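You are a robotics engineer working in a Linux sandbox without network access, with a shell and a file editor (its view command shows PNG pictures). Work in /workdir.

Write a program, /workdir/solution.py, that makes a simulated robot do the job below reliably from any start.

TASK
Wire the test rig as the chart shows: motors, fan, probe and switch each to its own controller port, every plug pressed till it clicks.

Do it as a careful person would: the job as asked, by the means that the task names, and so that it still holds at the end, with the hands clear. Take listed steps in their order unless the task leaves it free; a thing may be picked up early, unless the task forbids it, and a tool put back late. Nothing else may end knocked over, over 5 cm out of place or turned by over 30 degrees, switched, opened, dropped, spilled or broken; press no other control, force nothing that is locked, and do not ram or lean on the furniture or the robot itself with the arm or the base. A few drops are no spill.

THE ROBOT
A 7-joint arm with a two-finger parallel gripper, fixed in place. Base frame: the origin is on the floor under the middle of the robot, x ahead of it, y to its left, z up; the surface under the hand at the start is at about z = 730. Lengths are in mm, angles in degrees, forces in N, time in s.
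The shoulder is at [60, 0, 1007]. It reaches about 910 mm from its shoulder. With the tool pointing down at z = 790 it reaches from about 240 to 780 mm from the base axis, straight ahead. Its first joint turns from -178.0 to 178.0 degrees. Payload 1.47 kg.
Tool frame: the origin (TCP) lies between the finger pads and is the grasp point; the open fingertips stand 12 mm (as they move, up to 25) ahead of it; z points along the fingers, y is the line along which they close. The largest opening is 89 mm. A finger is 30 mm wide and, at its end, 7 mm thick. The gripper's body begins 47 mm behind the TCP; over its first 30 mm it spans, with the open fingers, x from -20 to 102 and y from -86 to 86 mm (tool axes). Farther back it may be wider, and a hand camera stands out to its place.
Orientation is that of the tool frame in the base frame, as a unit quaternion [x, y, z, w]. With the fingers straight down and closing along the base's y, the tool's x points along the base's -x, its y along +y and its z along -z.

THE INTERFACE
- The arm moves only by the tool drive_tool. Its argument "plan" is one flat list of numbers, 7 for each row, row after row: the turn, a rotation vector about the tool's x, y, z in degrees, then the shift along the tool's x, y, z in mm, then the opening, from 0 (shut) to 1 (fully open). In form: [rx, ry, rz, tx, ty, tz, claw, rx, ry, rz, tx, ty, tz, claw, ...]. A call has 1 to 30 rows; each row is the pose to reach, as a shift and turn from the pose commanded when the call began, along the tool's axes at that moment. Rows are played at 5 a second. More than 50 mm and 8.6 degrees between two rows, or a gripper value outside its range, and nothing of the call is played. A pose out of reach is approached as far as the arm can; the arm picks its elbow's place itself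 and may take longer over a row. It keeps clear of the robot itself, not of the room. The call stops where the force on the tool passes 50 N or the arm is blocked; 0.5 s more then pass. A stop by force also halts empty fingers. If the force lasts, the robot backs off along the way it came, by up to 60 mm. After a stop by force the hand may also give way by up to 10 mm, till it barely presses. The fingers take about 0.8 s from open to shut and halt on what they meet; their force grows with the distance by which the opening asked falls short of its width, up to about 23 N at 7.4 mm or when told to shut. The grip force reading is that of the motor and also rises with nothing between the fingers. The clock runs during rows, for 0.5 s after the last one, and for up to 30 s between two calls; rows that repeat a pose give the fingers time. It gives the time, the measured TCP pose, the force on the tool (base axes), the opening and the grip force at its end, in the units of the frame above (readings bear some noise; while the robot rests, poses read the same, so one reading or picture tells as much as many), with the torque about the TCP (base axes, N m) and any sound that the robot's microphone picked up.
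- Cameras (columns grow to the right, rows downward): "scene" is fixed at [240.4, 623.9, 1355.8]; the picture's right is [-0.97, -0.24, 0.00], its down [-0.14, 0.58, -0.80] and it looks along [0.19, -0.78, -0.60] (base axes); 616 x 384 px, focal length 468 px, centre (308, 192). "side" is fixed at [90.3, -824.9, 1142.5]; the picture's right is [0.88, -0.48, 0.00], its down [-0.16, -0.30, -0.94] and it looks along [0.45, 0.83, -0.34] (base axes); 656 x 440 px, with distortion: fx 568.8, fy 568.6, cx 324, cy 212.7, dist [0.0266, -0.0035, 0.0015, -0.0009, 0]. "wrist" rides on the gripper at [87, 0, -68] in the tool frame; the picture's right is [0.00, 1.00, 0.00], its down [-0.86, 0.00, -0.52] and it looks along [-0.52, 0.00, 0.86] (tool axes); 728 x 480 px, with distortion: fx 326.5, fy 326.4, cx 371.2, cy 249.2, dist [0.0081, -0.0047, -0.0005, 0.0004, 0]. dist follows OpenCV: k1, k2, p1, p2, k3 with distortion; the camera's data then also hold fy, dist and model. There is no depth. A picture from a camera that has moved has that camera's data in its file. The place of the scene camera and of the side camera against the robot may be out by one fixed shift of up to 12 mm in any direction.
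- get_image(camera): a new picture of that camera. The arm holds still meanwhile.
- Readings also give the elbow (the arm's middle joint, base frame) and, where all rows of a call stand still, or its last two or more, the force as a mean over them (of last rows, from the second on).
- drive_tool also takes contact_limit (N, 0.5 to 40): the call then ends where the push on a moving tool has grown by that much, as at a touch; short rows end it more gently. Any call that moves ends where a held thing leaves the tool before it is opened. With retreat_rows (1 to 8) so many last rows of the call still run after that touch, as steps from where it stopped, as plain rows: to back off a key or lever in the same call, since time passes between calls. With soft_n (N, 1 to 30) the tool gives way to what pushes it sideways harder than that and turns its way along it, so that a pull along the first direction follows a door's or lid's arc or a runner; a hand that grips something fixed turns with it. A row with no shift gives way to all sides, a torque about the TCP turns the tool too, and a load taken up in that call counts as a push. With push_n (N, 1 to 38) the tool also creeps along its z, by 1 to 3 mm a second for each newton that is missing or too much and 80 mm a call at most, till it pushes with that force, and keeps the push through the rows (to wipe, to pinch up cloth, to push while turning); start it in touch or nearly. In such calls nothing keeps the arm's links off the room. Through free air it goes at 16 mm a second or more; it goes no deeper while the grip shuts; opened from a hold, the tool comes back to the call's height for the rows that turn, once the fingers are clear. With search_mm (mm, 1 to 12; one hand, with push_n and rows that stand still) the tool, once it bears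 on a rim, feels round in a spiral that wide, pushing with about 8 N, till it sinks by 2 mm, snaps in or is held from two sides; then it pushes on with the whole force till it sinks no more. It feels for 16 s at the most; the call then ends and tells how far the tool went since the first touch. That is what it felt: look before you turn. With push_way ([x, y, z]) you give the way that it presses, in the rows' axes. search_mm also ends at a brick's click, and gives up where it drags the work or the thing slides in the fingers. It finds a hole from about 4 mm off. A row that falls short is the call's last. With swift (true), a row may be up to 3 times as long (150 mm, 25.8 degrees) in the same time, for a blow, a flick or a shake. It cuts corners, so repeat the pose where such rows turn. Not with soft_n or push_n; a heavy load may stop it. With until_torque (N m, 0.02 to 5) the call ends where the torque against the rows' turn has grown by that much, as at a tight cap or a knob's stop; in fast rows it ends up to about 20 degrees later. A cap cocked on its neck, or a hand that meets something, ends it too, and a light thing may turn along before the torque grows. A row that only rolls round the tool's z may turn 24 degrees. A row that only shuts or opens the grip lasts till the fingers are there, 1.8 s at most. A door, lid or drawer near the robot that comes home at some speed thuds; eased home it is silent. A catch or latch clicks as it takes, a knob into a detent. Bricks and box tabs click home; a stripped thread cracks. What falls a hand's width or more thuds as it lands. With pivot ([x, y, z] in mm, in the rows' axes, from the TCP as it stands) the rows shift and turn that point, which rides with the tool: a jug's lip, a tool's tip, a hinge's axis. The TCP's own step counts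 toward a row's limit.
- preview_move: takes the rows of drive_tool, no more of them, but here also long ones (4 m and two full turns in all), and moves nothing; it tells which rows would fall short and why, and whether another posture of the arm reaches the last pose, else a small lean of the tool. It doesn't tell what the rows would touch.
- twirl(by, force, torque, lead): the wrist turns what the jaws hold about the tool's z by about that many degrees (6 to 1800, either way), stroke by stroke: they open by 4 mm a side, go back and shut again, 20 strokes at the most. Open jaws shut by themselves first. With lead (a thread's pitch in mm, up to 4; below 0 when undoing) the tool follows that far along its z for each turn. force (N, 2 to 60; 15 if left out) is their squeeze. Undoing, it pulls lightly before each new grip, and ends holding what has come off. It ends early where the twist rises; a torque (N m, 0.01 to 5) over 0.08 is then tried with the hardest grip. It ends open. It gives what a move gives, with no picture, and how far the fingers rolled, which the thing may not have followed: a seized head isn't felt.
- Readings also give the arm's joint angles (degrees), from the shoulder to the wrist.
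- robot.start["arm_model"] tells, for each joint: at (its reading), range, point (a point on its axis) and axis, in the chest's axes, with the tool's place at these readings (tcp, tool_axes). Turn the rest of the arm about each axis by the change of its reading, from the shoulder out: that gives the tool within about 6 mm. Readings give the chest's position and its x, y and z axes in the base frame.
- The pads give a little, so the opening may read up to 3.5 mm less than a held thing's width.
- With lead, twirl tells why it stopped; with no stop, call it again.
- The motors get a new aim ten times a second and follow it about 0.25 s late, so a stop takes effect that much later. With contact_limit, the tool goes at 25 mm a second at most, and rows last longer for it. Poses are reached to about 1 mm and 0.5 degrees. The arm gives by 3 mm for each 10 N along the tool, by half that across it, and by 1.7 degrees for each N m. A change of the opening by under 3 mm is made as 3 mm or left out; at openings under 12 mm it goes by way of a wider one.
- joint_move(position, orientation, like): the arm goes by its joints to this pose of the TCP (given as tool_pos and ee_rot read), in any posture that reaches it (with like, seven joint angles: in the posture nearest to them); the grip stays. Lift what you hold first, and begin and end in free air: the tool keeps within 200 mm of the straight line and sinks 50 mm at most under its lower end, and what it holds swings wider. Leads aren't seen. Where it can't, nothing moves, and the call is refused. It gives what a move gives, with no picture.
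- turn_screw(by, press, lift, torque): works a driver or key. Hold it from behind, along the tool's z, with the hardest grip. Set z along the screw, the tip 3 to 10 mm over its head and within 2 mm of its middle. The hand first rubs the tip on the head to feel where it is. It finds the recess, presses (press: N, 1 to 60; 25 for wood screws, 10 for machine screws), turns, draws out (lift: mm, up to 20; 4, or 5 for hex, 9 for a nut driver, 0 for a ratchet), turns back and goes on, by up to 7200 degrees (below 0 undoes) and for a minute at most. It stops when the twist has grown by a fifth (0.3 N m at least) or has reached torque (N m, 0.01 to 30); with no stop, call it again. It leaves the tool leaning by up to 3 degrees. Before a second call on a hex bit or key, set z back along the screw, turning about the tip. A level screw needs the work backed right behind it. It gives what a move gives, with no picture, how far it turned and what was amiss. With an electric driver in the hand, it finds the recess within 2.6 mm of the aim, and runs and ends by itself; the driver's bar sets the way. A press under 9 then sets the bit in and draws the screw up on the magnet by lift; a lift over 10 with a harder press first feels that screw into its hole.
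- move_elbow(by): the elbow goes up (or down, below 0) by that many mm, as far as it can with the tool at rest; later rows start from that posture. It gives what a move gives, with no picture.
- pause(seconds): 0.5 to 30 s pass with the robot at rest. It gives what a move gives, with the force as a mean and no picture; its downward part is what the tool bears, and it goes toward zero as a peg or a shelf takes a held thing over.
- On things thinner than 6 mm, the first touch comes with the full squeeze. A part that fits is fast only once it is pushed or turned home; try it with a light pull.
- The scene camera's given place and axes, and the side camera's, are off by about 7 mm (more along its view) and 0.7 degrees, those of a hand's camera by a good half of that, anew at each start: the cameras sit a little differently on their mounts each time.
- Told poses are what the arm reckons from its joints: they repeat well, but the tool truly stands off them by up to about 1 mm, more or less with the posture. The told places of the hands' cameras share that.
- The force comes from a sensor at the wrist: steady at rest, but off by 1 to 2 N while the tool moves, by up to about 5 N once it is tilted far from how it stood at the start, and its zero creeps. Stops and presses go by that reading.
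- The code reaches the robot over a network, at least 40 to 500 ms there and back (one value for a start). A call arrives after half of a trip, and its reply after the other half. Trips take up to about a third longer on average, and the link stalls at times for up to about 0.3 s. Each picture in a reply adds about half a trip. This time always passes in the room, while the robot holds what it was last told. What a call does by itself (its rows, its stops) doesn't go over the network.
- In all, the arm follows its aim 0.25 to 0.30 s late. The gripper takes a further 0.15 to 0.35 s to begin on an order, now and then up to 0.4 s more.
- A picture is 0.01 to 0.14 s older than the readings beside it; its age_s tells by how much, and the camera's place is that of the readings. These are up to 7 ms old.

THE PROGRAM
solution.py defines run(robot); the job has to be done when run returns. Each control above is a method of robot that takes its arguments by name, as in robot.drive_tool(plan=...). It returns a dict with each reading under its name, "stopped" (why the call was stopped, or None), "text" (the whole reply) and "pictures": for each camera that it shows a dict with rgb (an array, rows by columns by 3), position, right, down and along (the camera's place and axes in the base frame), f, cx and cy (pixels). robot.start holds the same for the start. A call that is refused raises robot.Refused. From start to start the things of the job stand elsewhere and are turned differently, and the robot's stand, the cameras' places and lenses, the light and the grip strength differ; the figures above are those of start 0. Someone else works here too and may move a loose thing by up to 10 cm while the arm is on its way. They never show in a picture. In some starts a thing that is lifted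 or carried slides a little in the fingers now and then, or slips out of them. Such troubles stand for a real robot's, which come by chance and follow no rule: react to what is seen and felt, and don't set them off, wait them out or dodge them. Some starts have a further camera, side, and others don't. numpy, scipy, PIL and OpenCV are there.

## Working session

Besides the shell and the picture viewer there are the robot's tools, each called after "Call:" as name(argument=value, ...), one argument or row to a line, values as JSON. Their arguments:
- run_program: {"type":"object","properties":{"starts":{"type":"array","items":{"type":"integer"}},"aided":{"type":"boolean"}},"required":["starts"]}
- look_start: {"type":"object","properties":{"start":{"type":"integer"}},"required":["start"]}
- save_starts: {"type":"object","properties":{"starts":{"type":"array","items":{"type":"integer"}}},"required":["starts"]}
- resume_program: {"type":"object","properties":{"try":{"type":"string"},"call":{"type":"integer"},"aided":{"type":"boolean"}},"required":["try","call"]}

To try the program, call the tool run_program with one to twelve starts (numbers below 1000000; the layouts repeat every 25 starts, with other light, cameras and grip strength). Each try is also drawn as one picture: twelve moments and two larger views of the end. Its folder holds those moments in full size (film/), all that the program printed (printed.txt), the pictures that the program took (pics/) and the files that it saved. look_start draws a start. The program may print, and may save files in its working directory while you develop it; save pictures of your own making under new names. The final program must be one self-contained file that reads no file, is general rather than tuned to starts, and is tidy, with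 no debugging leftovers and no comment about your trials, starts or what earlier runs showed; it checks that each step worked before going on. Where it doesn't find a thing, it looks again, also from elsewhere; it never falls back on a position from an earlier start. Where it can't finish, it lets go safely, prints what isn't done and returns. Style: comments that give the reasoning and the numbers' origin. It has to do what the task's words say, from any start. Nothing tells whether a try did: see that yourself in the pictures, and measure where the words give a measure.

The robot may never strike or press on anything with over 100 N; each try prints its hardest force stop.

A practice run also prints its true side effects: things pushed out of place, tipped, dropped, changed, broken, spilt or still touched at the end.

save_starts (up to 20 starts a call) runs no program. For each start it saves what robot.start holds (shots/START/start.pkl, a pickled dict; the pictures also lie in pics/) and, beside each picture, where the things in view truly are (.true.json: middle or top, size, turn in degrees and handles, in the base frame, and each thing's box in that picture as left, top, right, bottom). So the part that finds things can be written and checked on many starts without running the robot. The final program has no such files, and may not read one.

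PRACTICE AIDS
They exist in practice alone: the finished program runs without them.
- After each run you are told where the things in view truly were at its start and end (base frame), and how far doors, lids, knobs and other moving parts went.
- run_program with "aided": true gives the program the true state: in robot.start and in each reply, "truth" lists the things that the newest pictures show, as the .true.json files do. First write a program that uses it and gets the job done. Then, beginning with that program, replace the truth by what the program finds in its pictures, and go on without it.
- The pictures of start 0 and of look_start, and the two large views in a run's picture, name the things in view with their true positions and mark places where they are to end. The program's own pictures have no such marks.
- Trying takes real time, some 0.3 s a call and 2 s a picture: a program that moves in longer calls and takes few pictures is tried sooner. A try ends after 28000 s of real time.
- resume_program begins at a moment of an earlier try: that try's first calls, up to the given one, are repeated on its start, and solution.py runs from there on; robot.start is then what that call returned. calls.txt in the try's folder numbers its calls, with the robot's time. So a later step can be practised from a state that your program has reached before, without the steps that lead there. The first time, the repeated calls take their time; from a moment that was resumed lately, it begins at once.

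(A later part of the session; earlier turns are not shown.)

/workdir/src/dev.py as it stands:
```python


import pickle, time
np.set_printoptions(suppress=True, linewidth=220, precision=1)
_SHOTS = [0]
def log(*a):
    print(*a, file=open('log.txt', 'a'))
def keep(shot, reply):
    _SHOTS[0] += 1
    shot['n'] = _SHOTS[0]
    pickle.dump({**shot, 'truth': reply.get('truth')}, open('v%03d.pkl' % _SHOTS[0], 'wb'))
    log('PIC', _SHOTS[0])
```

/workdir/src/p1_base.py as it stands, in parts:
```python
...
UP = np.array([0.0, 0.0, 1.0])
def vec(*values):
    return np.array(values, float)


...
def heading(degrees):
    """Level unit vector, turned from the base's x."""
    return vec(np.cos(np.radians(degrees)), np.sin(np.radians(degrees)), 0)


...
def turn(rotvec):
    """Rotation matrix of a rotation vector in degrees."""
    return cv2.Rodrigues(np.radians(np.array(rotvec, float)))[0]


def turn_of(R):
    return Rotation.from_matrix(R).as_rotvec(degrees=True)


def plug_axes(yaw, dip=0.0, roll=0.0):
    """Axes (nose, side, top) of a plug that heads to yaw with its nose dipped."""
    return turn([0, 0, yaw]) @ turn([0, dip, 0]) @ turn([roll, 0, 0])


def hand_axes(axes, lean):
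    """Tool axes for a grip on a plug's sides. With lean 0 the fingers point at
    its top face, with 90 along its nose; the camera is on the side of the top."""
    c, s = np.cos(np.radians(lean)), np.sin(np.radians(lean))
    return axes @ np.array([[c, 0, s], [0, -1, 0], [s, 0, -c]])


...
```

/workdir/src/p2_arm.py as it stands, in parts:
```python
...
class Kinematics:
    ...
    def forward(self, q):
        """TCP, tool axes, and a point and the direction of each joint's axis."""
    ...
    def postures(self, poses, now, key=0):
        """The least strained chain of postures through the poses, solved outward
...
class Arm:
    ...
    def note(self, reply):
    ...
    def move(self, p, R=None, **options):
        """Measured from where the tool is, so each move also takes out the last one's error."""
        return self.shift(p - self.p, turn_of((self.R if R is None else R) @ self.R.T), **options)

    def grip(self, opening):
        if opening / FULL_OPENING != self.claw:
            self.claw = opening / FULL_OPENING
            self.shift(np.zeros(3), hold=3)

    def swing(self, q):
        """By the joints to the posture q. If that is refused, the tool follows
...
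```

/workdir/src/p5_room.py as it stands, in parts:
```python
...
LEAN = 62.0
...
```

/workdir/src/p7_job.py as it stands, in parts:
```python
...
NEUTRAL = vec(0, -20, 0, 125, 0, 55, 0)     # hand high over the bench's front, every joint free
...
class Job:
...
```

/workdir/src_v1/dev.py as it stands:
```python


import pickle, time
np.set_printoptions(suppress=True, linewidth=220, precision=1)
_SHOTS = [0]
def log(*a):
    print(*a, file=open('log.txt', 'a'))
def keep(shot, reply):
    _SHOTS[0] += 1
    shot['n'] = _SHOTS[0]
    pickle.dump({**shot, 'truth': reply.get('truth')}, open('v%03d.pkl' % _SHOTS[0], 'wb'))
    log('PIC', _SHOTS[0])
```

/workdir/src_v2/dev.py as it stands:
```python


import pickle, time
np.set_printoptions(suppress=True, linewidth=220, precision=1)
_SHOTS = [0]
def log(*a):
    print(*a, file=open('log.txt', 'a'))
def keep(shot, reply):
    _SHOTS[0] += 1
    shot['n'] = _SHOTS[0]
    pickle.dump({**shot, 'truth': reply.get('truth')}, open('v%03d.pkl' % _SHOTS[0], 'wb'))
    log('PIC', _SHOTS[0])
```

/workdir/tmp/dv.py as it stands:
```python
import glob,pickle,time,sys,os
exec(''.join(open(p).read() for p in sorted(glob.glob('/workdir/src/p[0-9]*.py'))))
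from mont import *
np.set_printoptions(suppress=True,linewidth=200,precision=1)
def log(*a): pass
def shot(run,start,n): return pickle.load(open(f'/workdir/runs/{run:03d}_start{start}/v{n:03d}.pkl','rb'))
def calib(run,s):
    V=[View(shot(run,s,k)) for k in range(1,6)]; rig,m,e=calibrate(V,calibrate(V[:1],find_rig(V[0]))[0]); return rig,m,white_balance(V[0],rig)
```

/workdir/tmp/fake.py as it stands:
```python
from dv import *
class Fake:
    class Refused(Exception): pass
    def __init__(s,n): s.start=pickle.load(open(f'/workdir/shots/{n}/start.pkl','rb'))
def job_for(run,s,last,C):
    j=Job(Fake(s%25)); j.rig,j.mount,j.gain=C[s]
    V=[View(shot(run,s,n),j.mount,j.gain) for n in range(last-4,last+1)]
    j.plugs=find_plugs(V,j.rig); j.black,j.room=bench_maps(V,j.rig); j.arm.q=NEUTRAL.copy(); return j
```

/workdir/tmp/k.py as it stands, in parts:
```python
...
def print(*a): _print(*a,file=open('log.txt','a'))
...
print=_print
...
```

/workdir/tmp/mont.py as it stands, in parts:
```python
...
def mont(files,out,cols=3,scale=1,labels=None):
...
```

```bash
cd /workdir && for s in 18 19 20 21; do echo "== $s"; python ev.py 21 $s; done
```

```text
== 18
HEIGHT | 50 p14 PICK blu y-89 d-7 r-2 [-88 -289 4] port | OK | 152 p26 LAY blu y125 d3 r2 [-124 172 4] -> -128 [-185 -318 5] | 220 p31 PICK blu y-127 d6 [-183 -317 5] dev | OK | END | 311 p43 PICK yel y96 d1 r3 [-170 240 5] port | OK | 418 p55 LAY yel y-111 d1 r-90 [-128 -224 7] -> -127 [-185 -293 5] | 439 p57 w9.9 | 474 p60 LAY yel y-107 d2 r90 [-192 -294 6] -> -107 [-87 -342 5] | 492 p62 w9.9 | 528 p65 LAY yel y-85 d2 r-87 [-93 -346 7] -> 119 [-146 218 5] | 548 p67 w9.9 | 602 p70 PICK yel y106 d5 r60 [-150 215 9] dev | OK | COOLING | 704 p82 PICK red y-89 d4 r1 [-199 -239 5] port | OK | 802 p94 PICK red y118 d5 [-211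 182 4] dev | OK | EXTRUDER | 910 p106 PICK bla y-87 d1 r-1 [-135 -284 4] port | OK | 1003 p118 PICK bla y170 d1 r2 [-184 169 4] dev | OK | GANTRY | 1098 p130 LAY bla y170 d3 r2 [49 -298 4] -> -147 [-63 -345 5] | 1149 p135 LAY bla y-168 d3 [-67 -342 5] -> -171 [-162 -348 5] | 1197 p140 PICK bla y-178 r1 [-163 -346 4] port | OK | 1287 p152 LAY bla y-117 d22 r89 [-9 -182 9] -> -119 [-146 -218 5] | 1306 p154 w9.9 | 1343 p157 PICK bla y-149 d-5 [-158 -209 4] dev | OK | BED | 1436 p169 LAY bla y176 d1 r3 [28 260 4] -> 179 [-162 249 5] | 1485 p174 LAY bla y-154 d1 r-15 [-164 250 6] -> -115 [-86 132 5] | 1530 p179 PICK bla y-105 r-2 [-85 132 3] port | OK | 1622 p191 LAY bla y156 d21 r1 [-36 184 6] along -24 op 30 -> -118 [-146 -192 5] | 1639 p193 w3.1 | 1689 p196 PICK bla y-107 d2 r10 [-133 -231 6] dev | OK | SEEN 0 12
== 19
HEIGHT | 59 p14 LAY blu y58 r-4 [-22 147 16] -> 92 [-129 192 5] | 116 p19 PICK blu y91 d1 [-130 193 5] port | OK | 230 p32 PICK blu y-81 d1 r-66 [-104 -226 8] dev | OK | 329 p41 SEEN 0 aaaaaaddl 2 | END | 343 p44 PICK yel y97 d1 [-100 257 5] port | OK | 440 p53 !! a was not seen | 497 p65 SEEN 1 aaaaaadd 3 | 497 p65 !! a was not seen | 560 p77 SEEN 2 aaaaaadd 3 | 560 p77 !! a was not seen | 649 p89 SEEN 3 aaaaaadd 3 | 649 p89 !! a was not seen | 754 p104 LAY yel y106 d-8 r85 [-20 -71 33] along 18 op 30 -> -118 [-146 -318 5] | 770 p105 !! yellow is no longer where it was | 855 p120 LAY yel y5 d-27 r82 [7 -73 66] along 3 op 30 -> -103 [-68 -342 5] | 884 p122 w2.7 | 885 p122 !! a lead has snagged | 942 p134 SEEN 4 aaaaaadd 3 | 942 p134 !! a was not seen | 1008 p146 SEEN 5 aaaaaaad 3 | 1008 p146 !! a was not seen | 1083 p158 SEEN 6 aaaaaadd 3 | 1083 p158 !! a was not seen | 1147 p170 SEEN 7 aaaaaadd 3 | 1147 p170 !! a was not seen | COOLING | 1199 p178 !! found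 no way to lay red out | 1245 p186 LAY red y-88 [-216 -210 4] -> -74 [-152 -267 5] | 1295 p191 PICK red y-75 d1 [-153 -267 4] port | OK | 1398 p200 !! a was not seen | 1450 p212 SEEN 1 aaaaaad 4 | 1474 p215 !! found no way to lay red out | 1534 p227 SEEN 1 aaaaaad 4 | 1561 p230 !! found no way to lay red out+ | 1708 p257 SEEN 3 aaaaaad 4 | 1737 p260 !! found no way to lay red out | 1798 p272 SEEN 4 aaaaaad 4 | 1828 p275 !! found no way to lay red out+ | 1956 p302 SEEN 6 aaaaaad 4 | 1978 p305 !! found no way to lay red out+ | 2100 p332 !! a was not seen | EXTRUDER | 2151 p340 PICK bla y-86 d-1 [-204 -269 4] port | OK | 2265 p352 PICK bla y151 d1 r1 [-208 167 5] dev | OK | 2360 p361 SEEN 0 aaaal 6
== 20
HEIGHT | 53 p14 PICK blu y94 r-1 [-91 182 3] port | OK | 149 p26 PICK blu y-144 d1 r-71 [-64 -283 7] dev | OK | END | 270 p38 LAY yel y87 d1 r-1 [-127 228 4] -> 119 [-186 243 5] | 322 p43 PICK yel y115 d9 r-6 [-184 243 5] port | OK | 441 p55 PICK yel y-105 r-1 [-146 -190 3] dev | 463 p57 !! something lies under fingers beside yellow | 481 p60 LAY yel y176 d-2 [-145 -205 4] along -3 op 30 -> -118 [-146 -318 5] | 539 p65 PICK yel y-143 r-1 [-158 -326 4] dev | OK | COOLING | 650 p77 LAY red y93 d-1 [-222 219 4] -> 114 [-186 242 5] | 701 p82 PICK red y107 d7 r1 [-181 244 5] port | OK | 830 p94 !! found no way to lay red out+++++++++ | EXTRUDER | 1553 p230 LAY bla y-84 d-1 [-157 -249 4] -> -103 [-168 -317 5] | 1604 p235 PICK bla y-103 [-167 -317 3] port | 1662 p239 !! black did not go in | 1684 p242 LAY bla y-93 d37 [-166 -318 9] along -15 op 24 -> -94 [-69 -342 5] | 1736 p247 LAY bla y-72 d31 [-71 -338 9] -> 92 [-129 17 5] | 1800 p252 !! found no way to lay black out+++++ | GANTRY | 2151 p321 !! found no way to lay black out+++
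== 21
HEIGHT | 51 p14 PICK blu y-87 d1 r-5 [-61 -255 4] port | FORCE STOP | OK | 154 p26 LAY blu y118 d11 r1 [-106 176 6] -> -128 [-185 -318 5] | 237 p31 PICK blu y-133 d2 r-1 [-191 -333 6] dev | OK | END | 340 p43 PICK yel y99 d-1 r3 [-161 266 4] port | OK | 443 p55 LAY yel y-101 d8 r3 [-84 -208 6] -> -118 [-146 -318 5] | 503 p60 PICK yel y-101 d-6 r-11 [-150 -339 7] dev | OK | COOLING | 633 p72 !! found no way to lay red out | 699 p80 LAY red y88 r1 [-215 192 4] -> 83 [-191 242 5] | 749 p85 PICK red y83 [-191 242 4] port | OK | 862 p97 !! found no way to lay red out++ | 1052 p132 SEEN 2 aaaaaaad 5 | 1087 p135 !! found no way to lay red out+++ | 1346 p192 SEEN 6 aaaaaadl 5 | 1367 p195 !! found no way to lay red out++ | EXTRUDER | 1550 p233 PICK bla y-90 d-1 r1 [-158 -252 5] port | OK | 1670 p245 PICK bla y159 d1 r25 [-178 204 6] dev | 1713 p247 !! fingers did not shut on black's sides | 1732 p250 LAY bla y158 d2 r24 [-178 205 7] -> -123 [-165 -243 5] | 1752 p252 w16.8 | 1805 p255 PICK bla y-113 d1 r6 [-172 -268 5] dev | OK | GANTRY | 1920 p267 LAY bla y-176 r1 [117 -240 4] -> -163 [-82 -347 5] | 1981 p272 PICK bla y-162 [-81 -348 4] port | OK | 2083 p284 LAY bla y-148 d15 r-79 [-66 -158 9] along 12 op 30 -> -119 [-146 -218 5] | 2102 p286 w10.0 | 2140 p289 PICK bla y-132 d-2 r-7 [-188 -198 4] dev | OK | BED | 2242 p301 LAY bla y-180 r2 [117 262 4] -> -178 [-102 250 5] | 2302 p306 LAY bla y-155 d2 [-100 247 5] -> -165 [-202 252 5]
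```

```bash
cd /workdir && for s in 22 23 24; do echo "== $s"; python ev.py 21 $s; done
```

```text
== 22
HEIGHT | 54 p14 PICK blu y-101 d3 [-110 -277 4] port | OK | 151 p26 LAY blu y117 d2 [-113 182 4] -> -128 [-185 -318 5] | 222 p31 PICK blu y-127 d1 [-185 -317 3] dev | OK | END | 323 p43 PICK yel y-101 d1 r2 [-176 -152 4] port | 348 p46 !! arm met something on its way | 386 p54 PICK yel y87 d1 r-9 [-122 256 4] port | 457 p58  insertion False (-1.5, 0) 1 | 471 p58 !! yellow did not go in | 489 p61 PICK yel y138 d-2 r12 [-128 228 6] port | OK | 600 p73 LAY yel y-138 d-2 r-86 [-200 -191 6] along 15 op 30 -> -127 [-185 -293 5] | 620 p75 w9.9 | 657 p78 PICK yel y-102 d1 r-16 [-206 -294 8] dev | OK | COOLING | 799 p90 PICK red y-91 d1 r-1 [-206 -170 4] port | OK | 900 p102 PICK red y151 r2 [-152 214 4] dev | OK | EXTRUDER | 1010 p114 PICK bla y107 d1 [-174 83 4] port | OK | 1116 p126 PICK bla y-124 d1 [-44 -299 4] dev | OK | GANTRY | 1218 p138 LAY bla y-176 d-1 [106 -252 4] -> -165 [-122 -348 5] | 1278 p143 LAY bla y-166 [-121 -347 4] -> -170 [-202 -348 5] | 1321 p148 PICK bla y-168 d-2 [-201 -348 3] port | OK | 1417 p161 LAY bla y-20 d2 r-1 [58 -182 4] along -24 op 30 -> -119 [-146 -218 5] | 1435 p163 w0.0 | 1435 p163 !! fingers missed black | 1453 p166 LAY bla y-19 d1 r-1 [58 -183 4] along -30 op 30 -> -102 [-68 -267 5] | 1472 p168 w2.6 | 1480 p168 POP | 1480 p168 !! a lead has snagged | 1540 p183 LAY bla y-20 d2 r-3 [57 -183 5] along -27 op 30 -> -133 [-204 -169 5] | 1559 p185 w0.3 | 1559 p185 !! fingers missed black | 1579 p188 LAY bla y-20 d3 r-3 [58 -182 5] along -36 op 30 -> 136 [-204 244 5] | 1599 p190 w2.6 | 1626 p190 POP | 1655 p193 !! black does not show from near+ | 1747 p220 SEEN 2 aall 7 | 1747 p220 !! a was not seen | 1817 p235 !! black does not show from near++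 | GANTRY | 1980 p273 !! black does not show from near | 2015 p281 LAY bla y-20 d1 r-1 [58 -183 4] along -30 op 30 -> -119 [-146 -218 5] | 2033 p283 w0.0 | 2033 p283 !! fingers missed black | 2053 p286 !! black does not show from near | 2090 p298 SEEN 1 aall 7 | 2090 p298 !! a was not seen | 2136 p310 SEEN 2 aall 7 | 2136 p310 !! a was not seen | 2201 p325 !! black does not show from near+ | 2294 p352 SEEN 5 aall 7 | 2294 p352 !! a was not seen
== 23
HEIGHT | 51 p14 PICK blu y-91 d-1 r-1 [-87 -260 3] port | OK | 148 p26 LAY blu y115 d4 [-106 194 5] -> -116 [-126 -342 5] | 201 p28 !! blue slipped from fingers | 235 p36 PICK blu y-111 d-1 r1 [-137 -369 3] dev | OK | END | 336 p48 LAY yel y-111 d10 r-9 [-223 -219 5] -> -98 [-128 -242 5] | 386 p53 PICK yel y-98 r1 [-128 -241 4] port | OK | 499 p65 LAY yel y137 r2 [-157 191 4] -> 116 [-126 217 5] | 555 p70 PICK yel y140 d2 r2 [-133 227 4] dev | OK | COOLING | 675 p82 LAY red y86 d-1 r1 [-178 250 4] -> 102 [-128 242 5] | 726 p87 LAY red y88 r-1 [-127 246 4] -> 87 [-70 242 5] | 775 p92 PICK red y78 r-1 [-69 244 4] port | OK | 898 p104 !! found no way to lay red out+++++++++ | EXTRUDER | 1689 p240 LAY bla y-86 d-1 [-168 -319 3] -> -105 [-127 -317 5] | 1744 p245 LAY bla y-88 r-1 [-127 -322 4] -> -111 [-207 -317 5] | 1792 p250 PICK bla y-112 d-1 r-1 [-207 -318 4] port | OK | 1890 p262 PICK bla y117 r-90 [-158 135 7] dev | OK | GANTRY | 1998 p274 LAY bla y-163 d-2 r1 [19 -295 4] -> -159 [-82 -347 5] | 2051 p279 PICK bla y-160 d-2 r1 [-82 -347 4] port | 2072 p282 !! black cannot reach its socket in this grip | 2090 p285 LAY bla y-160 [-83 -346 4] along -3 op 30 -> -150 [-163 -346 5] | 2138 p290 LAY bla y-166 d-1 [-164 -343 3] -> 111 [-127 92 5] | 2224 p295 LAY bla y116 d1 r-64 [-111 80 8] -> 109 [-127 192 5] | 2244 p297 w10.1 | 2273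 p300 PICK bla y99 d-2 r1 [-119 193 4] port | OK
== 24
HEIGHT | 47 p14 LAY blu y94 d-1 r-1 [-88 128 4] -> 93 [-89 192 5] | 89 p19 PICK blu y92 d1 [-89 191 4] port | OK | 183 p31 PICK blu y-146 d5 r-88 [-68 -282 6] dev |  WIPE [-11. 0.] |  WIPE [0. 9.] | 243 p35  insertion False (0, 0) 0 | 259 p35 !! blue did not go in | 279 p38 LAY blu y-157 d-4 r-78 [-74 -284 8] along -3 op 30 -> -122 [-165 -343 5] | 296 p40 w10.1 | 331 p43 PICK blu y-150 d7 [-184 -320 4] dev | OK | END | 428 p55 LAY yel y92 d1 r-2 [-131 174 4] -> 109 [-187 167 5] | 472 p60 LAY yel y105 r-2 [-187 170 4] -> 84 [-110 242 5] | 518 p65 LAY yel y81 d10 r-2 [-110 241 4] -> 119 [-186 243 5] | 571 p70 PICK yel y114 d2 r-6 [-185 246 4] port | FORCE STOP | 711 p74  insertion False (3, 0) 3 | 726 p74 !! yellow did not go in | 744 p77 LAY yel y134 d2 r19 [-181 235 6] -> -98 [-88 -217 5] | 763 p79 w16.8 | 806 p82 PICK yel y-152 d12 r23 [-79 -198 8] port | 829 p84 !! fingers did not shut on yellow's sides | 846 p87 LAY yel y-150 d10 r22 [-79 -199 8] along 3 op 30 -> -125 [-65 -318 5] | 866 p89 w16.4 | 894 p92 LAY yel y-138 d-9 r12 [-65 -310 6] -> -146 [-163 -345 5] | 913 p94 w14.8 | 943 p97 !! yellow does not show from near | 961 p102 SEEN 0 aaaaaddll 2 | 976 p105 LAY yel y-165 d3 r24 [-162 -329 8] -> 104 [-128 -7 5] | 999 p107 w17.2 | COOLING | 1039 p110 LAY red y-84 d3 r-1 [-188 -271 4] -> -108 [-67 -342 5] | 1090 p115 LAY red y-84 d1 r-1 [-65 -354 5] -> 102 [-128 42 5] | 1153 p120 LAY red y119 d6 r-89 [-109 36 6] -> 112 [-127 142 5] | 1173 p122 w10.1 | 1201 p125 LAY red y120 d1 r86 [-126 141 7] -> 123 [-185 218 5] | 1220 p127 w10.1 | 1247 p130 PICK red y137 d-5 r90 [-185 220 6] port | OK | 1342 p139 SEEN 0 aaaaaall 3 | 1342 p139 !! a was not seen | 1398 p154 !! red does not show from near+ | 1508 p184 !! found no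 way to lay red out+ | 1644 p214 !! red does not show from near | 1697 p229 !! found no way to lay red out+ | 1817 p256 SEEN 7 aaaaaall 3 | 1817 p256 !! a was not seen | 1890 p271 !! found no way to lay red out | 1915 p276 SEEN 0 aaaaaall 3 | EXTRUDER | 1926 p279 LAY bla y-80 d1 r-1 [-115 -306 5] -> -111 [-167 -317 5] | 1968 p284 PICK bla y-109 r-2 [-167 -318 4] port | 2017 p288 !! black did not go in | 2036 p291 LAY bla y-153 d-2 r-3 [-168 -312 5] along -3 op 30 -> 96 [-109 67 5] | 2109 p296 !! found no way to lay black out | 2136 p301 SEEN 0 aaaaadll 3 | 2148 p304 !! found no way to lay black out | 2191 p316 SEEN 1 aaaaadll 3 | 2211 p319 !! found no way to lay black out | 2256 p331 SEEN 2 aaaaadll 3 | 2276 p334 !! found no way to lay black out | 2321 p346 SEEN 3 aaaaadll 3 | 2342 p349 !! found no way to lay black out | 2374 p354 SEEN 0 aaaaadll 3
```

```bash
cd /workdir && cat build.py && cat > x.py <<'EOF'
def run(robot):
    job = Job(robot); arm = job.arm; K = job.kinematics
    K.high[3] = 179
    arm.grip(0)
    arm.swing(NEUTRAL)
    def go(tag, p, R):
        chain = K.postures([(p + 60 * UP, R), (p, R)], arm.q, key=1)[0]
        if not chain: print(tag, "no ik"); return
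        q = chain[0]; pp, RR = K.forward(q)[:2]
        try:
            arm.note(robot.joint_move(position=pp.tolist(), like=q.tolist(), orientation=Rotation.from_matrix(RR).as_quat().tolist()))
            ok = "ok"
        except robot.Refused as e:
            print(tag, "REFUSED", q.round().astype(int), str(e)[:70]); return
        a = arm.q.copy()
        arm.move(p, R, step=15, contact_limit=6)
        print(tag, "want", q.round().astype(int), "got", a.round().astype(int), "low", arm.q.round().astype(int), "err %.1f %.1f" % (np.linalg.norm(arm.p - p), np.linalg.norm(turn_of(arm.R @ R.T))), (arm.stopped or "")[:90])
        arm.move(p + 60 * UP, R, step=20)
    for r, az, yaw, lean in ((330, 0, 0, 0), (310, 0, 0, 0), (290, 0, 0, 0), (270, 0, 0, 0), (290, 20, 160, 0), (290, 20, 90, 0), (270, 30, 100, 0),
                             (240, 35, 100, 15), (240, 35, -80, 15), (220, 0, 180, 25), (220, 0, 0, 25), (240, -35, -90, 20)):
        R = turn(lean * heading(az + 90)) @ hand_axes(plug_axes(yaw), 0)
        go((r, az, yaw, lean), r * heading(az) + vec(0, 0, 785), R)
    for x, y, yaw in ((290, -214, -90), (261, -250, -85), (234, 187, 90), (300, 88, 90), (330, -200, -90), (270, 236, 86), (360, 100, 90)):
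        R = hand_axes(plug_axes(yaw), LEAN)
        go((x, y, yaw), vec(x, y, 785), R)
EOF
python build.py x.py
```

```text
import sys,re,glob
# usage: build.py final | build.py [extra.py ...]
parts=sorted(glob.glob('/workdir/src/p[0-9]*.py'))
src=[open(p).read() for p in parts]
if sys.argv[1:]==['final']:
    s=''.join(l for l in ''.join(src).splitlines(True) if not l.rstrip().endswith('#dev'))
else:
    s=src[0]+open('/workdir/src/dev.py').read()+''.join(src[1:])+''.join('\n\n'+open(f).read() for f in sys.argv[1:])
open('/workdir/solution.py','w').write(s)
compile(s,'solution.py','exec');print(len(s.splitlines()),'lines')
1673 lines
```

Call:
run_program(
  starts=[0],
)

```text
start 0: the program ran to its end; ended at 158 s after 56 calls; force stops 0; side effects: none; picture: runs/022_start0/film.png
truly, at the start (base frame, mm): black motor lead middle [600.0, 149.0, 732.0]; motor lead plug middle [503.0, 201.0, 735.0], turned -115.0 degrees; motor lead plug middle [485.0, 161.0, 735.0], turned -115.0 degrees; red fan lead middle [331.0, -7.0, 734.0]; fan lead plug middle [372.0, 200.0, 735.0], turned 169.0 degrees; fan lead plug middle [290.0, -214.0, 735.0], turned -10.0 degrees; black motor lead middle [354.0, -152.0, 733.0]; motor lead plug middle [312.0, 55.0, 735.0], turned -169.0 degrees; motor lead plug middle [400.0, -357.0, 735.0], turned 12.0 degrees; blue probe lead middle [425.0, -45.0, 732.0]; probe lead plug middle [427.0, 166.0, 735.0], turned 180.0 degrees; probe lead plug middle [424.0, -257.0, 735.0], turned 0.0 degrees; black motor lead middle [614.0, -358.0, 732.0]; motor lead plug middle [512.0, -310.0, 735.0], turned -104.0 degrees; motor lead plug middle [501.0, -353.0, 735.0], turned -104.0 degrees; yellow switch lead middle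 [339.0, -120.0, 732.0]
truly, at the end (base frame, mm): black motor lead middle [600.0, 149.0, 732.0]; motor lead plug middle [503.0, 201.0, 735.0], turned -115.0 degrees; motor lead plug middle [485.0, 161.0, 735.0], turned -115.0 degrees; red fan lead middle [331.0, -7.0, 734.0]; fan lead plug middle [372.0, 200.0, 735.0], turned 169.0 degrees; fan lead plug middle [290.0, -214.0, 735.0], turned -10.0 degrees; black motor lead middle [354.0, -152.0, 733.0]; motor lead plug middle [312.0, 55.0, 735.0], turned -169.0 degrees; motor lead plug middle [400.0, -357.0, 735.0], turned 12.0 degrees; blue probe lead middle [425.0, -45.0, 732.0]; probe lead plug middle [427.0, 166.0, 735.0], turned 180.0 degrees; probe lead plug middle [424.0, -257.0, 735.0], turned 0.0 degrees; black motor lead middle [614.0, -358.0, 732.0]; motor lead plug middle [512.0, -310.0, 735.0], turned -104.0 degrees; motor lead plug middle [501.0, -353.0, 735.0], turned -104.0 degrees; yellow switch lead middle [339.0, -120.0, 732.0]
 want [ 57 -53 -61 162 -51  63  39] got [ 54 -50 -59 163 -49  60  37] low [ 61 -38 -73 164 -56  44  39] err 1.3 0.4 
(310, 0, 0, 0) want [ 53 -57 -58 165 -51  65  39] got [ 50 -54 -55 166 -48  62  36] low [ 55 -40 -69 168 -58  46  40] err 1.2 0.3 
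(290, 0, 0, 0) want [ 49 -62 -55 169 -51  68  39] got [ 46 -59 -52 169 -48  66  37] low [ 50 -45 -66 172 -60  49  40] err 0.5 0.3 
(270, 0, 0, 0) want [ 45 -67 -52 172 -50  72  38] got [ 42 -65 -50 173 -48  69  36] low [ 43 -51 -64 176 -61  52  39] err 0.9 0.2 
(290, 20, 160, 0) want [ 78 -66 -59 168 -55  73 -93] got [ 77 -63 -57 168 -53  70 -94] low [ 80 -52 -73 170 -66  56 -91] err 0.4 0.2 
(290, 20, 90, 0) want [ 73 -59 -54 168 -49  66 -28] got [ 70 -56 -52 169 -47  63 -30] low [ 74 -42 -65 171 -57  46 -27] err 0.4 0.3 
(270, 30, 100, 0) want [ 82 -62 -52 171 -48  68 -26] got [ 79 -59 -49 171 -46  65 -28] low [ 82 -44 -62 174 -57  48 -25] err 0.5 0.2 
(240, 35, 100, 15) want [ 42 -34   1 167   3  62 -59] got [ 42 -34   1 167   3  62 -59] low [ 43 -21   1 171   3  45 -60] err 0.7 0.2 
(240, 35, -80, 15) want [ 52 -34 -10 167  -4  62 127] got [ 49 -34  -7 167  -2  62 125] low [ 49 -21  -7 171  -1  45 124] err 0.5 0.2 
(220, 0, 180, 25) want [  69  -75  -69  160  -46   99 -130] got [  68  -72  -69  160  -45   97 -131] low [  70  -69  -83  163  -57   88 -131] err 0.6 0.3 
(220, 0, 0, 25) want [  0 -30   0 165   0  70   0] got [  0 -30   0 165   0  70   0] low [  0 -18   0 168   0  54   0] err 0.1 0.2 
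(240, -35, -90, 20) want [-34 -28  -9 163  -7  65  53] got [-35 -28  -8 163  -6  65  52] low [-35 -16  -9 166  -7  50  52] err 0.6 0.1 
(290, -214, -90) want [-25 -12  17 169 -84  58 153] got [-24 -12  16 169 -84  58 153] low [-25   7  16 164 -94  63 170] err 0.9 0.3 
(261, -250, -85) want [ -63  -24   40  174 -102   39  157] got [ -61  -24   39  174 -102   39  157] low [ -64    4   42  170 -113   61  171] err 1.1 0.3 
(234, 187, 90) no ik
(300, 88, 90) want [-128   54   88  167    1   46 -114] got [-128   56   87  167   -2   46 -111] low [-114   55   69  164   -5   37 -119] err 0.5 0.3 
(330, -200, -90) want [-18  -5  14 161 -80  62 153] got [-20  -5  17 161 -80  62 153] low [-20  11  16 157 -89  65 167] err 0.6 0.2 
(270, 236, 86) want [  51  -21  -34  173   95   45 -154] got [  47  -20  -30  174   95   46 -154] low [  49    4  -32  169  107   62 -171] err 0.5 0.3 
(360, 100, 90) want [-110   54   83  158    6   40 -112] got [-110   55   83  158    4   40 -111] low [ -99   58   68  156    1   33 -117] err 0.5 0.2
```

```bash
cd /workdir && cat src/p6_insert.py; cat > raw.py <<'EOF'
import sys,re
run,s,lo,hi=map(int,sys.argv[1:5]); t=0; q=len(sys.argv)>5
for l in open(f'runs/{run:03d}_start{s}/log.txt'):
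    m=re.match(r'   t(\d+) ',l)
    if m: t=int(m[1])
    if lo<=t<=hi:
        l=re.sub(r' +',' ',l.rstrip()).replace('[ ','[').replace(' ]',']')
        if not q: l=re.sub(r' q \[.*?\]','',l)
        l=l.replace('the push on the tool grew by','+').replace('contact force','')
        print(l[:150])
EOF
python raw.py 21 21 85 120
```

```text
# ---------------------------------------------------------------- into a socket

# Tries at a socket, in mm toward the camera and across. The mouth takes an error of
# 1 mm; along the camera's line of sight the plug's place is the less certain.
PECKS = [(0, 0), (-1.5, 0), (1.5, 0), (-3, 0), (0, 1.3), (0, -1.3), (3, 0), (-4.5, 0),
         (-1.5, 1.3), (-1.5, -1.3), (1.5, 1.3), (1.5, -1.3), (4.5, 0), (-6, 0)]
ON_RIM = (0, 3.2)
TOUCH, PUSH = 5.0, 19.0     # N; a plug clicks at about 14 and slides in the fingers at about 22


class Insertion:
    """Feeling a held plug into its socket. A hard push on the rim would turn it in the
    fingers, so it first touches lightly: the mouth lets it 1.2 mm deeper than the rim."""

    def __init__(self, arm, seat, R):
        self.arm, self.seat, self.R = arm, seat, R
        self.heard = len(arm.sounds)
        self.line, self.rest = seat, arm.force[2]

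    def clicked(self):
        return self.arm.sounds[self.heard:][-1:] == ["snap"]

    def depth(self):
        """Of the nose under the rim."""
        return NOSE_LENGTH - (self.arm.p[2] - self.seat[2])

    def beside(self, toward, across):
        _, side, top = (self.R @ GRIP_AXES).T
        return self.seat + toward * top + across * side

    def back_off(self, depth):
        for _ in range(4):
            if self.depth() > depth + 0.8 and not self.clicked():
                self.arm.move(vec(*self.line[:2], self.arm.p[2] + self.depth() - depth), self.R, step=3)

    def sink(self, force, step):
        """Down till the push is that hard. The tool is steered back onto the line at
        every step, because the arm drifts sideways under load."""
        arm = self.arm
        for _ in range(14):
            if self.clicked() or arm.force[2] - self.rest > force or self.depth() > NOSE_LENGTH + 3:
                break
            arm.move(vec(*(self.line + 0.3 * (arm.p - self.line))[:2], arm.p[2] - step), self.R, hold=1)
            log("   press", (arm.p - self.line)[:2], "depth %.1f push %.1f" % (self.depth(), arm.force[2] - self.rest), arm.sounds[self.heard:])  #dev
        return self.depth()

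    def touch(self, offset, start):
        """The depth at which the nose bears on something, so far beside the seat."""
        self.back_off(start)
        self.line = self.beside(*offset)
        for _ in range(3):
            if not self.clicked():
                self.arm.move(self.line + (NOSE_LENGTH - start) * UP, self.R, hold=1)
            if np.linalg.norm((self.arm.p - self.line)[:2]) < 0.5:
                break
        depth = self.sink(TOUCH, 1.5)
        log("  touch", offset, "depth %.1f push %.1f" % (depth, self.arm.force[2] - self.rest))  #dev
        return depth

    def wipe(self, way):
        """A cable lies on the mouth: the nose pushes it off, just over the rim."""
        log("  WIPE", way)  #dev
        self.back_off(-8)
        for offset, height, step in ((way, 8, 5), (way, 1, 2), (-way, 1, 3), (-way, 8, 5)):
            self.line = self.beside(*offset)
            self.arm.move(self.line + (NOSE_LENGTH + height) * UP, self.R, step=step, contact_limit=3)

    def run(self):
        """True if the plug clicked."""
        wipes, rim, pushes = [vec(-11, 0), vec(0, 9)], None, 0
        for offset in PECKS:
            while rim is None:
                rim = self.touch(ON_RIM, -2.5)
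                if rim < -2 and wipes:
                    self.wipe(wipes.pop(0))
                    rim = None
            if not -2 < rim < 3.5 or self.arm.opening < 8 or self.clicked():
                break       # the plug does not sit in the fingers as it did
            if self.touch(offset, rim - 2) > rim + 0.6:
                if self.sink(PUSH, 2) > rim + 2:
                    self.sink(PUSH + 7, 2)      # it is in, and the socket keeps it straight
                rim, pushes = None, pushes + 1
            if self.clicked() or pushes == 3:
                break
        self.back_off(-3)
        log("  insertion", self.clicked(), offset, pushes)  #dev
        return self.clicked()
 t85 [475.3 5.1 811.8] F [0.1 -0.2 -0.2] op 13.9
PIC 18
 band -0.3 0.97
 rig offset [1.13, 0.73, -0.27] 385 424
 t87 [477.4 3.1 807.4] F [0.3 -0.2 -0.4] op 13.9
 t88 [476. 1.9 806.1] F [0.3 -0.5 -0.4] op 13.9
 t90 [477.4 3. 807.2] F [0.1 -0.3 -0.4] op 13.9
 t91 [477.4 2.5 805.9] F [0.2 -0.2 -0.4] op 13.9
 press [0.7 -0.1] depth -1.5 push -0.2 []
 t92 [476.1 2.6 804.9] F [0.2 -0.3 -0.2] op 13.9
 press [-0.6 0.] depth -0.5 push 0.0 []
 t93 [477.6 2.9 804.] F [-0.5 -0.1 2.6] op 13.9
 press [0.9 0.3] depth 0.4 push 2.8 []
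 t94 [477.5 2.9 803.9] F [0.2 -0.4 3.9] op 13.9
 press [0.8 0.3] depth 0.5 push 4.1 []
 t95 [477.4 2.8 803.8] F [-2. 1.6 9.8] op 13.9
 press [0.7 0.2] depth 0.6 push 10.0 []
 touch (0, 3.2) depth 0.6 push 10.0
 t96 [477.3 2.8 804.1] F [2. 0.3 3.2] op 13.9
 t97 [474.8 2. 804.1] F [0.1 -0.4 0.3] op 13.9
 t98 [476.4 3. 805.1] F [0.6 -0.5 -0.6] op 13.9
 t100 [476.6 5.5 806.6] F [0.2 -0.2 -0.6] op 13.9
 t101 [476.6 5.4 804.5] F [-0.1 -0.2 -0.5] op 13.9
 press [-0.1 -0.4] depth -0.1 push -0.3 []
 t102 [476.7 5.3 804.] F [-0.9 -1.2 2.7] op 13.9
 press [-0. -0.5] depth 0.4 push 2.9 []
 t103 [476.7 5.6 803.7] F [-1.6 -1. 5.6] op 13.9
 press [-0. -0.2] depth 0.7 push 5.8 []
 touch (0, 0) depth 0.7 push 5.8
 t104 [476.8 7. 804.1] F [-0.2 -0.4 0.4] op 13.9
 t105 [477. 5.6 805.5] F [0.1 -0.4 -0.4] op 13.9
 t106 [478.4 5.3 805.3] F [0. -0.1 -0.4] op 13.9
 t107 [478.3 5.4 806.6] F [0. -0.1 -0.6] op 13.9
 t109 [477.9 6.5 805.] F [-0.7 -0.3 0.4] op 13.9
 press [-0.3 0.7] depth -0.6 push 0.6 []
 t110 [477.6 6. 803.8] F [-2.5 -0.1 2.3] op 13.9
 press [-0.6 0.2] depth 0.6 push 2.5 []
 t111 [477.5 5.9 802.8] F [-3.8 0.3 4.7] op 13.9
 press [-0.7 0.1] depth 1.6 push 4.9 []
 t112 [477.7 5.5 802.5] F [-6.2 0.8 7.3] op 13.9
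 press [-0.5 -0.3] depth 1.9 push 7.5 []
 touch (-1.5, 0) depth 1.9 push 7.5
 t113 [478.5 5.7 802.3] F [-6.4 1.1 12.6] op 13.9
 press [0.3 -0.1] depth 2.1 push 12.8 []
 t115 [478.9 6. 800.3] F [-5.6 1.5 12.5] op 13.9
 press [0.7 0.2] depth 4.1 push 12.7 []
 t116 [478.6 6. 799.6] F [-5.5 1.2 15.] op 13.9
 press [0.4 0.2] depth 4.8 push 15.2 []
 t117 [478.8 6. 797.] F [0.5 -0.3 0.1] op 13.9 snap stopped in row 2: the force on the tool passed its
 press [0.6 0.2] depth 7.4 push 0.3 ['snap']
 insertion True (-1.5, 0) 1
SEATED (0, -80, 40) 180
 t119 [478.8 5.9 797.] F [0.2 -0.1 -0.2] op 24.0
```

```bash
cd /workdir && f(){ echo "== $*"; python raw.py 21 $1 $2 $3 | grep -v -E "^ t[0-9]|press" | tr '\n' ';' | sed 's/ touch//g; s/depth //g; s/push /p/g'; echo; }; f 15 866 1080; f 16 661 757; f 20 1604 1662; f 22 386 471; f 24 183 259; f 24 571 726; f 24 1968 2017; f 15 231 280; python raw.py 21 20 1640 1662 q; python raw.py 21 22 335 349 q
```

```text
== 15 866 1080
PIC 142; INSPECT <yellow [431.9 -161.4 735.3] y-59 d4 r-11 s0.92> [-117.1 -246.4 5.3] 3 moved [-0.6 -1.1 0.3];PICK <yellow [431.9 -161.4 735.3] y-59 d4 r-11 s0.92> [-117.1 -246.4 5.3] (122, -140, 34);travel 4 -27;PIC 143; refind <yellow [432. -161.7 735.2] y-61 d3 r-19 s0.88> [0.3 -0.1 -0.1];PIC 144; refind <yellow [431.8 -162. 735.3] y-59 d5 r-18 s0.88> [0.1 -0.3 0.2]; grip early -1.1 high 0.0 gap 0.6 open 16.4; grip early -1.1 high 3.0 gap 0.6 open 13.9;PIC 145; band 1.2 0.98;PIC 146; band -1.4 0.98; rig offset [-0.24, 0.76, -0.15] 139 145; (0, 3.2) 0.6 p5.1; (0, 0) 1.1 p5.4; (-1.5, 0) 1.1 p5.1; (1.5, 0) 1.7 p5.3; (0, 3.2) 2.2 p6.0; (-3, 0) 1.9 p7.4; (0, 1.3) 3.0 p6.1; (0, 3.2) 2.3 p6.4; (0, -1.3) 3.1 p6.0; insertion False (0, -1.3) 3;TROUBLE the yellow plug did not go in;
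== 16 661 757
PIC 84; INSPECT <yellow [340. -235.5 735.9] y-114 d15 r-5 s0.84> [-108.9 -270.4 5.9] 3 moved [-2.4 -2.6 0.9];PICK <yellow [340. -235.5 735.9] y-114 d15 r-5 s0.84> [-108.9 -270.4 5.9] (122, -140, 34);travel 1 -3;PIC 85; refind <yellow [340.4 -235.1 735.9] y-111 d15 r1 s1.00> [-0.5 0.2 0.];PIC 86; refind <yellow [339.8 -234.7 736.] y-116 d15 r-10 s0.84> [-0.2 -0.7 0.]; grip early -0.9 high 2.0 gap 1.7 open 14.0;PIC 87; band 1.6 0.97;PIC 88; band 0.0 0.97; rig offset [-0.08, -0.44, -0.01] 122 128; (0, 3.2) 1.5 p5.9; (0, 0) 2.2 p6.3; (0, 3.2) 8.1 p8.6; insertion False (-1.5, 0) 1;TROUBLE the yellow plug did not go in;
== 20 1604 1662
PIC 235; INSPECT <black [281.8 -282.7 733.9] y-103 d-0 r0 s0.96> [-167. -317.7 3.9] 3 moved [1.2 -0.4 -1.1];PICK <black [281.8 -282.7 733.9] y-103 d-0 r0 s0.96> [-167. -317.7 3.9] (0, 16, 40);travel 4 5;PIC 236; refind <black [281.9 -282.6 734.] y-103 d0 r-2 s0.92> [-0.1 0.1 0.1];PIC 237; refind <black [281.8 -282.7 734.1] y-103 d1 r0 s1.00> [0.1 -0.1 0.1]; grip early -0.6 high 0.0 gap 0.6 open 14.0;PIC 238; band 0.3 0.98;refused [123.2 71.8 -105.7 160.8 89.5 56.7 134.2];PIC 239; band -0.9 0.98;refused [123.2 71.8 -105.7 160.8 89.5 56.7 134.2];TROUBLE the black plug did not go in;
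== 22 386 471
PIC 54; INSPECT <yellow [474.9 292.3 734.3] y87 d1 r-9 s0.70> [-122.4 256.5 4.3] 3 moved [-0.1 -0.2 -7.7];PICK <yellow [474.9 292.3 734.3] y87 d1 r-9 s0.70> [-122.4 256.5 4.3] (0, -48, 40);travel 1 -2;PIC 55; refind <yellow [474. 290.2 734.2] y91 d1 r0 s1.00> [-2.1 0.8 -0.];PIC 56; refind <yellow [473.8 290.1 734.2] y94 d1 r9 s0.84> [-0.1 0.2 -0.]; grip early -0.4 high 0.0 gap 0.6 open 14.4;PIC 57; band 0.0 0.99;PIC 58; band -1.4 0.91; rig offset [-0.43, -0.05, 0.22] 374 441; (0, 3.2) -1.2 p6.4; (0, 0) 0.2 p5.6; (0, 3.2) 3.9 p6.0; insertion False (-1.5, 0) 1;TROUBLE the yellow plug did not go in;
== 24 183 259
PIC 31; INSPECT <blue [379.9 -246.8 736.] y-146 d5 r-88 s0.82> [-68.6 -282.9 6.] 3 moved [0.5 1. -1.9];PICK <blue [379.9 -246.8 736.] y-146 d5 r-88 s0.82> [-68.6 -282.9 6.] (122, -28, 34);travel 1 0;PIC 32; refind <blue [379.5 -247.8 735.9] y-147 d4 r-87 s1.00> [0.9 0.5 -0.1];PIC 33; refind <blue [380.2 -247.8 736.3] y-148 d7 r-83 s0.68> [-0.6 0.5 0.4]; grip early -0.5 high 0.0 gap 0.6 open 10.1;PIC 34; band 0.6 0.97;PIC 35; band 0.8 0.94; rig offset [0.36, -0.82, 0.99] 336 409; (0, 3.2) -3.4 p8.0; WIPE [-11. 0.]; (0, 3.2) -3.2 p6.6; WIPE [0. 9.]; (0, 3.2) -2.9 p6.2; insertion False (0, 0) 0;TROUBLE the blue plug did not go in;
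== 24 571 726
PIC 70; INSPECT <yellow [262.4 281.9 734.6] y114 d2 r-6 s0.82> [-185.8 246. 4.6] 3 moved [0.3 2.9 -0.4];PICK <yellow [262.4 281.9 734.6] y114 d2 r-6 s0.82> [-185.8 246. 4.6] (0, -48, 40);travel 1 0;PIC 71; refind <yellow [261.5 281.2 734.5] y116 d2 r-4 s1.00> [-0.3 1.1 -0.1];PIC 72; refind <yellow [261.9 281.2 734.5] y113 d1 r-11 s0.89> [-0.2 -0.4 -0.]; grip early -0.3 high 0.0 gap 0.6 open 14.0;PIC 73; band 0.3 0.99;PIC 74; band -1.7 0.89; rig offset [-0.88, -0.38, 0.99] 261 464; (0, 3.2) -0.1 p7.9; (0, 0) 1.0 p5.5; (0, 3.2) 2.4 p10.0; (-1.5, 0) 2.6 p5.2; (1.5, 0) 3.9 p6.7; (0, 3.2) 2.5 p5.2; (-3, 0) 2.6 p6.6; (0, 1.3) 2.7 p7.5; (0, -1.3) 2.7 p5.1; (3, 0) 3.8 p6.0; insertion False (3, 0) 3;TROUBLE the yellow plug did not go in;
== 24 1968 2017
PIC 284; INSPECT <black [280.8 -282.3 734.9] y-109 d0 r-2 s1.00> [-167.8 -318.3 4.9] 3 moved [-0.6 -0.7 -0.1];PICK <black [280.8 -282.3 734.9] y-109 d0 r-2 s1.00> [-167.8 -318.3 4.9] (0, 16, 40);travel 4 0;PIC 285; refind <black [281.2 -281.8 735.] y-109 d1 r4 s1.00> [-0.7 0.2 0.1];PIC 286; refind <black [281.3 -281.7 735.] y-109 d2 r-1 s1.00> [-0.1 0.1 0.]; grip early -0.9 high 0.0 gap 0.6 open 14.0;PIC 287; band 0.5 0.98;refused [124.5 69. -106.1 160.8 88.2 53.9 134.6];PIC 288; band 0.9 0.97;refused [124.5 69. -106.1 160.8 88.2 53.9 134.6];TROUBLE the black plug did not go in;
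== 15 231 280
PIC 31; INSPECT <blue [347.3 -242. 733.7] y-130 d1 r-1 s0.75> [-201.8 -326.9 3.7] 3 moved [-16.7 -8.2 -1.3];PICK <blue [347.3 -242. 733.7] y-130 d1 r-1 s0.75> [-201.8 -326.9 3.7] (122, -28, 34);travel 1 0;PIC 32; refind <black [348.7 -243.5 733.8] y-139 d2 r-20 s0.37> [0.3 2. 0.1]; refind <blue [346.8 -242.1 733.7] y-130 d1 r5 s0.71> [0.4 -0.3 -0.];PIC 33; refind <black [347.9 -243.2 733.3] y-132 d-2 r6 s0.26> [0.2 1.6 -0.3]; refind <blue [346.4 -242.1 733.7] y-129 d1 r1 s0.71> [0.3 -0.4 -0.]; grip early -0.5 high 0.0 gap 0.6 open 13.9;PIC 34; band -5.7 0.66;TROUBLE the blue plug does not show between the fingers;travel 1 0;PIC 35;travel 1 44;PIC 36;travel 1 44;PIC 37; INSPECT <blue [345.5 -244.8 734.3] y-130 d1 r1 s0.83> [-203.6 -329.8 4.3] 3 moved [-1.8 -2.8 0.6];LAY <blue [345.5 -244.8 734.3] y-130 d1 r1 s0.83> [-203.6 -329.8 4.3] along -3 op 30 -> -116 [-126.5 -342.8 5.];travel 1 38;PIC 38; refind <black [346.1 -245.8 734.3] y-137 d1 r12 s0.61> [0.4 1.1 0.]; refind <black [344.7 -244.7 734.4] y-128 d2 r-2 s0.79> [0.4 -0.6 0.1];TROUBLE the blue plug is no longer where it was;
 t1640 [415.9 7.1 866.9] F [-0.7 -0.8 -0.2] op 14.0 q [109 76 -109 161 89 74 110]
 t1642 [428.4 50.5 874.3] F [-0.3 -0.6 0.1] op 14.0 q [119 88 -105 161 95 73 134]
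 t1644 [427.9 51. 843.7] F [-0.3 -0.4 0.3] op 14.0 q [119 93 -97 162 104 75 135]
 t1647 [428. 51.1 825.6] F [-0.5 -0.5 0.4] op 14.0 q [119 115 -91 164 115 92 141]
PIC 239
 band -0.9 0.98
 t1650 [427.5 51.1 874.1] F [-0.6 -0.6 -0.1] op 14.0 q [115 105 -105 161 101 89 137]
refused [123.2 71.8 -105.7 160.8 89.5 56.7 134.2]
 t1651 [428.9 51.5 873.9] F [-0.8 -0.6 -0.1] op 14.0 q [115 103 -104 161 100 87 137]
 t1653 [377.2 -62.1 874.2] F [-0.7 -0.9 0.4] op 14.0 q [90 60 -120 161 79 82 64]
 t1655 [326. -175.3 837.2] F [-0.7 -0.6 0.2] op 14.0 q [66 9 -114 145 35 62 31]
 t1657 [303.8 -225.2 818.4] F [-0.5 -0.6 0.2] op 14.0 q [93 22 -123 162 5 25 68]
 t1660 [286.4 -263.4 800.9] F [-0.1 -0.3 0.1] op 14.0 q [66 47 -79 160 -50 21 143]
 t1662 [286.7 -262.6 754.8] F [-0.6 -0.2 0.9] op 14.0 q [58 56 -67 158 -48 14 149]
TROUBLE the black plug did not go in
 t335 [426.4 -96.5 773.4] F [-0.1 0.1 0.2] op 30.1 q [41 33 -29 129 -42 64 150]
PIC 45
 refind <yellow [420.9 -116.6 734.6] y-101 d2 r0 s1.00> [0.3 0.7 0.]
 t337 [424. -96.3 761.1] F [0. 0.4 0.2] op 30.1 q [42 34 -29 131 -46 60 152]
 t339 [425.4 -96.3 755.] F [0.3 0.8 0.3] op 30.1 q [42 35 -29 130 -45 60 153] stopped in row 7: the force on the tool changed by
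 t340 [425.2 -96.4 755.] F [0.2 0.7 0.2] op 30.1 q [42 35 -29 130 -45 60 153]
 t342 [425.2 -96.4 755.] F [0.2 0.4 0.4] op 14.1 q [42 35 -29 130 -45 60 153]
 grip early -0.6 high 0.0 gap 0.6 open 14.1
PIC 46
 band 0.5 0.99
 t344 [424.6 -96.4 800.2] F [-0.1 0.3 -0.4] op 14.1 q [44 27 -31 132 -46 65 150]
 t346 [443.8 -86.7 818.7] F [-0.2 0. -0.1] op 14.1 q [46 3 -52 142 -23 39 113]
 t348 [451.7 -75.3 827.9] F [1.3 1.2 0.7] op 0.0 q [41 7 -62 138 39 49 51] the held thing left the tool; the commanded pose i
TROUBLE the arm met something on its way
```

```bash
cd /workdir/tmp && cat mont.py && cat > t28.py <<'EOF'
from t25 import *
L=[]
for s,n in ((15,145),(15,146),(16,87),(16,88),(22,57),(22,58),(24,73),(24,74),(24,34),(24,35),(21,17),(21,18)):
    im=shot(21,s,n)['rgb'][250:440,275:465]; im=cv2.resize(im,None,fx=2,fy=2,interpolation=cv2.INTER_CUBIC); cv2.putText(im,f'{s}:{n}',(5,20),0,.7,(255,0,255),2); L.append(im)
mont(L,'a.png',cols=4)
L=[]
for s,n in ((15,33),(15,34),(15,37),(15,38)):
    im=shot(21,s,n)['rgb'].copy(); cv2.putText(im,f'{s}:{n}',(5,20),0,.7,(255,0,255),2); L.append(im)
mont(L,'b.png',cols=2)
EOF
python t28.py
```

```text
import sys,numpy as np
from PIL import Image, ImageDraw
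def mont(files,out,cols=3,scale=1,labels=None):
    ims=[Image.open(f).convert('RGB') if isinstance(f,str) else Image.fromarray(f) for f in files]
    w=max(i.width for i in ims);h=max(i.height for i in ims)
    rows=(len(ims)+cols-1)//cols
    M=Image.new('RGB',(w*cols,h*rows))
    for k,i in enumerate(ims):
        if labels: ImageDraw.Draw(i).text((3,3),str(labels[k]),fill=(255,255,0))
        M.paste(i,(k%cols*w,k//cols*h))
    if scale!=1: M=M.resize((int(M.width*scale),int(M.height*scale)),Image.LANCZOS)
    M.save(out)
```

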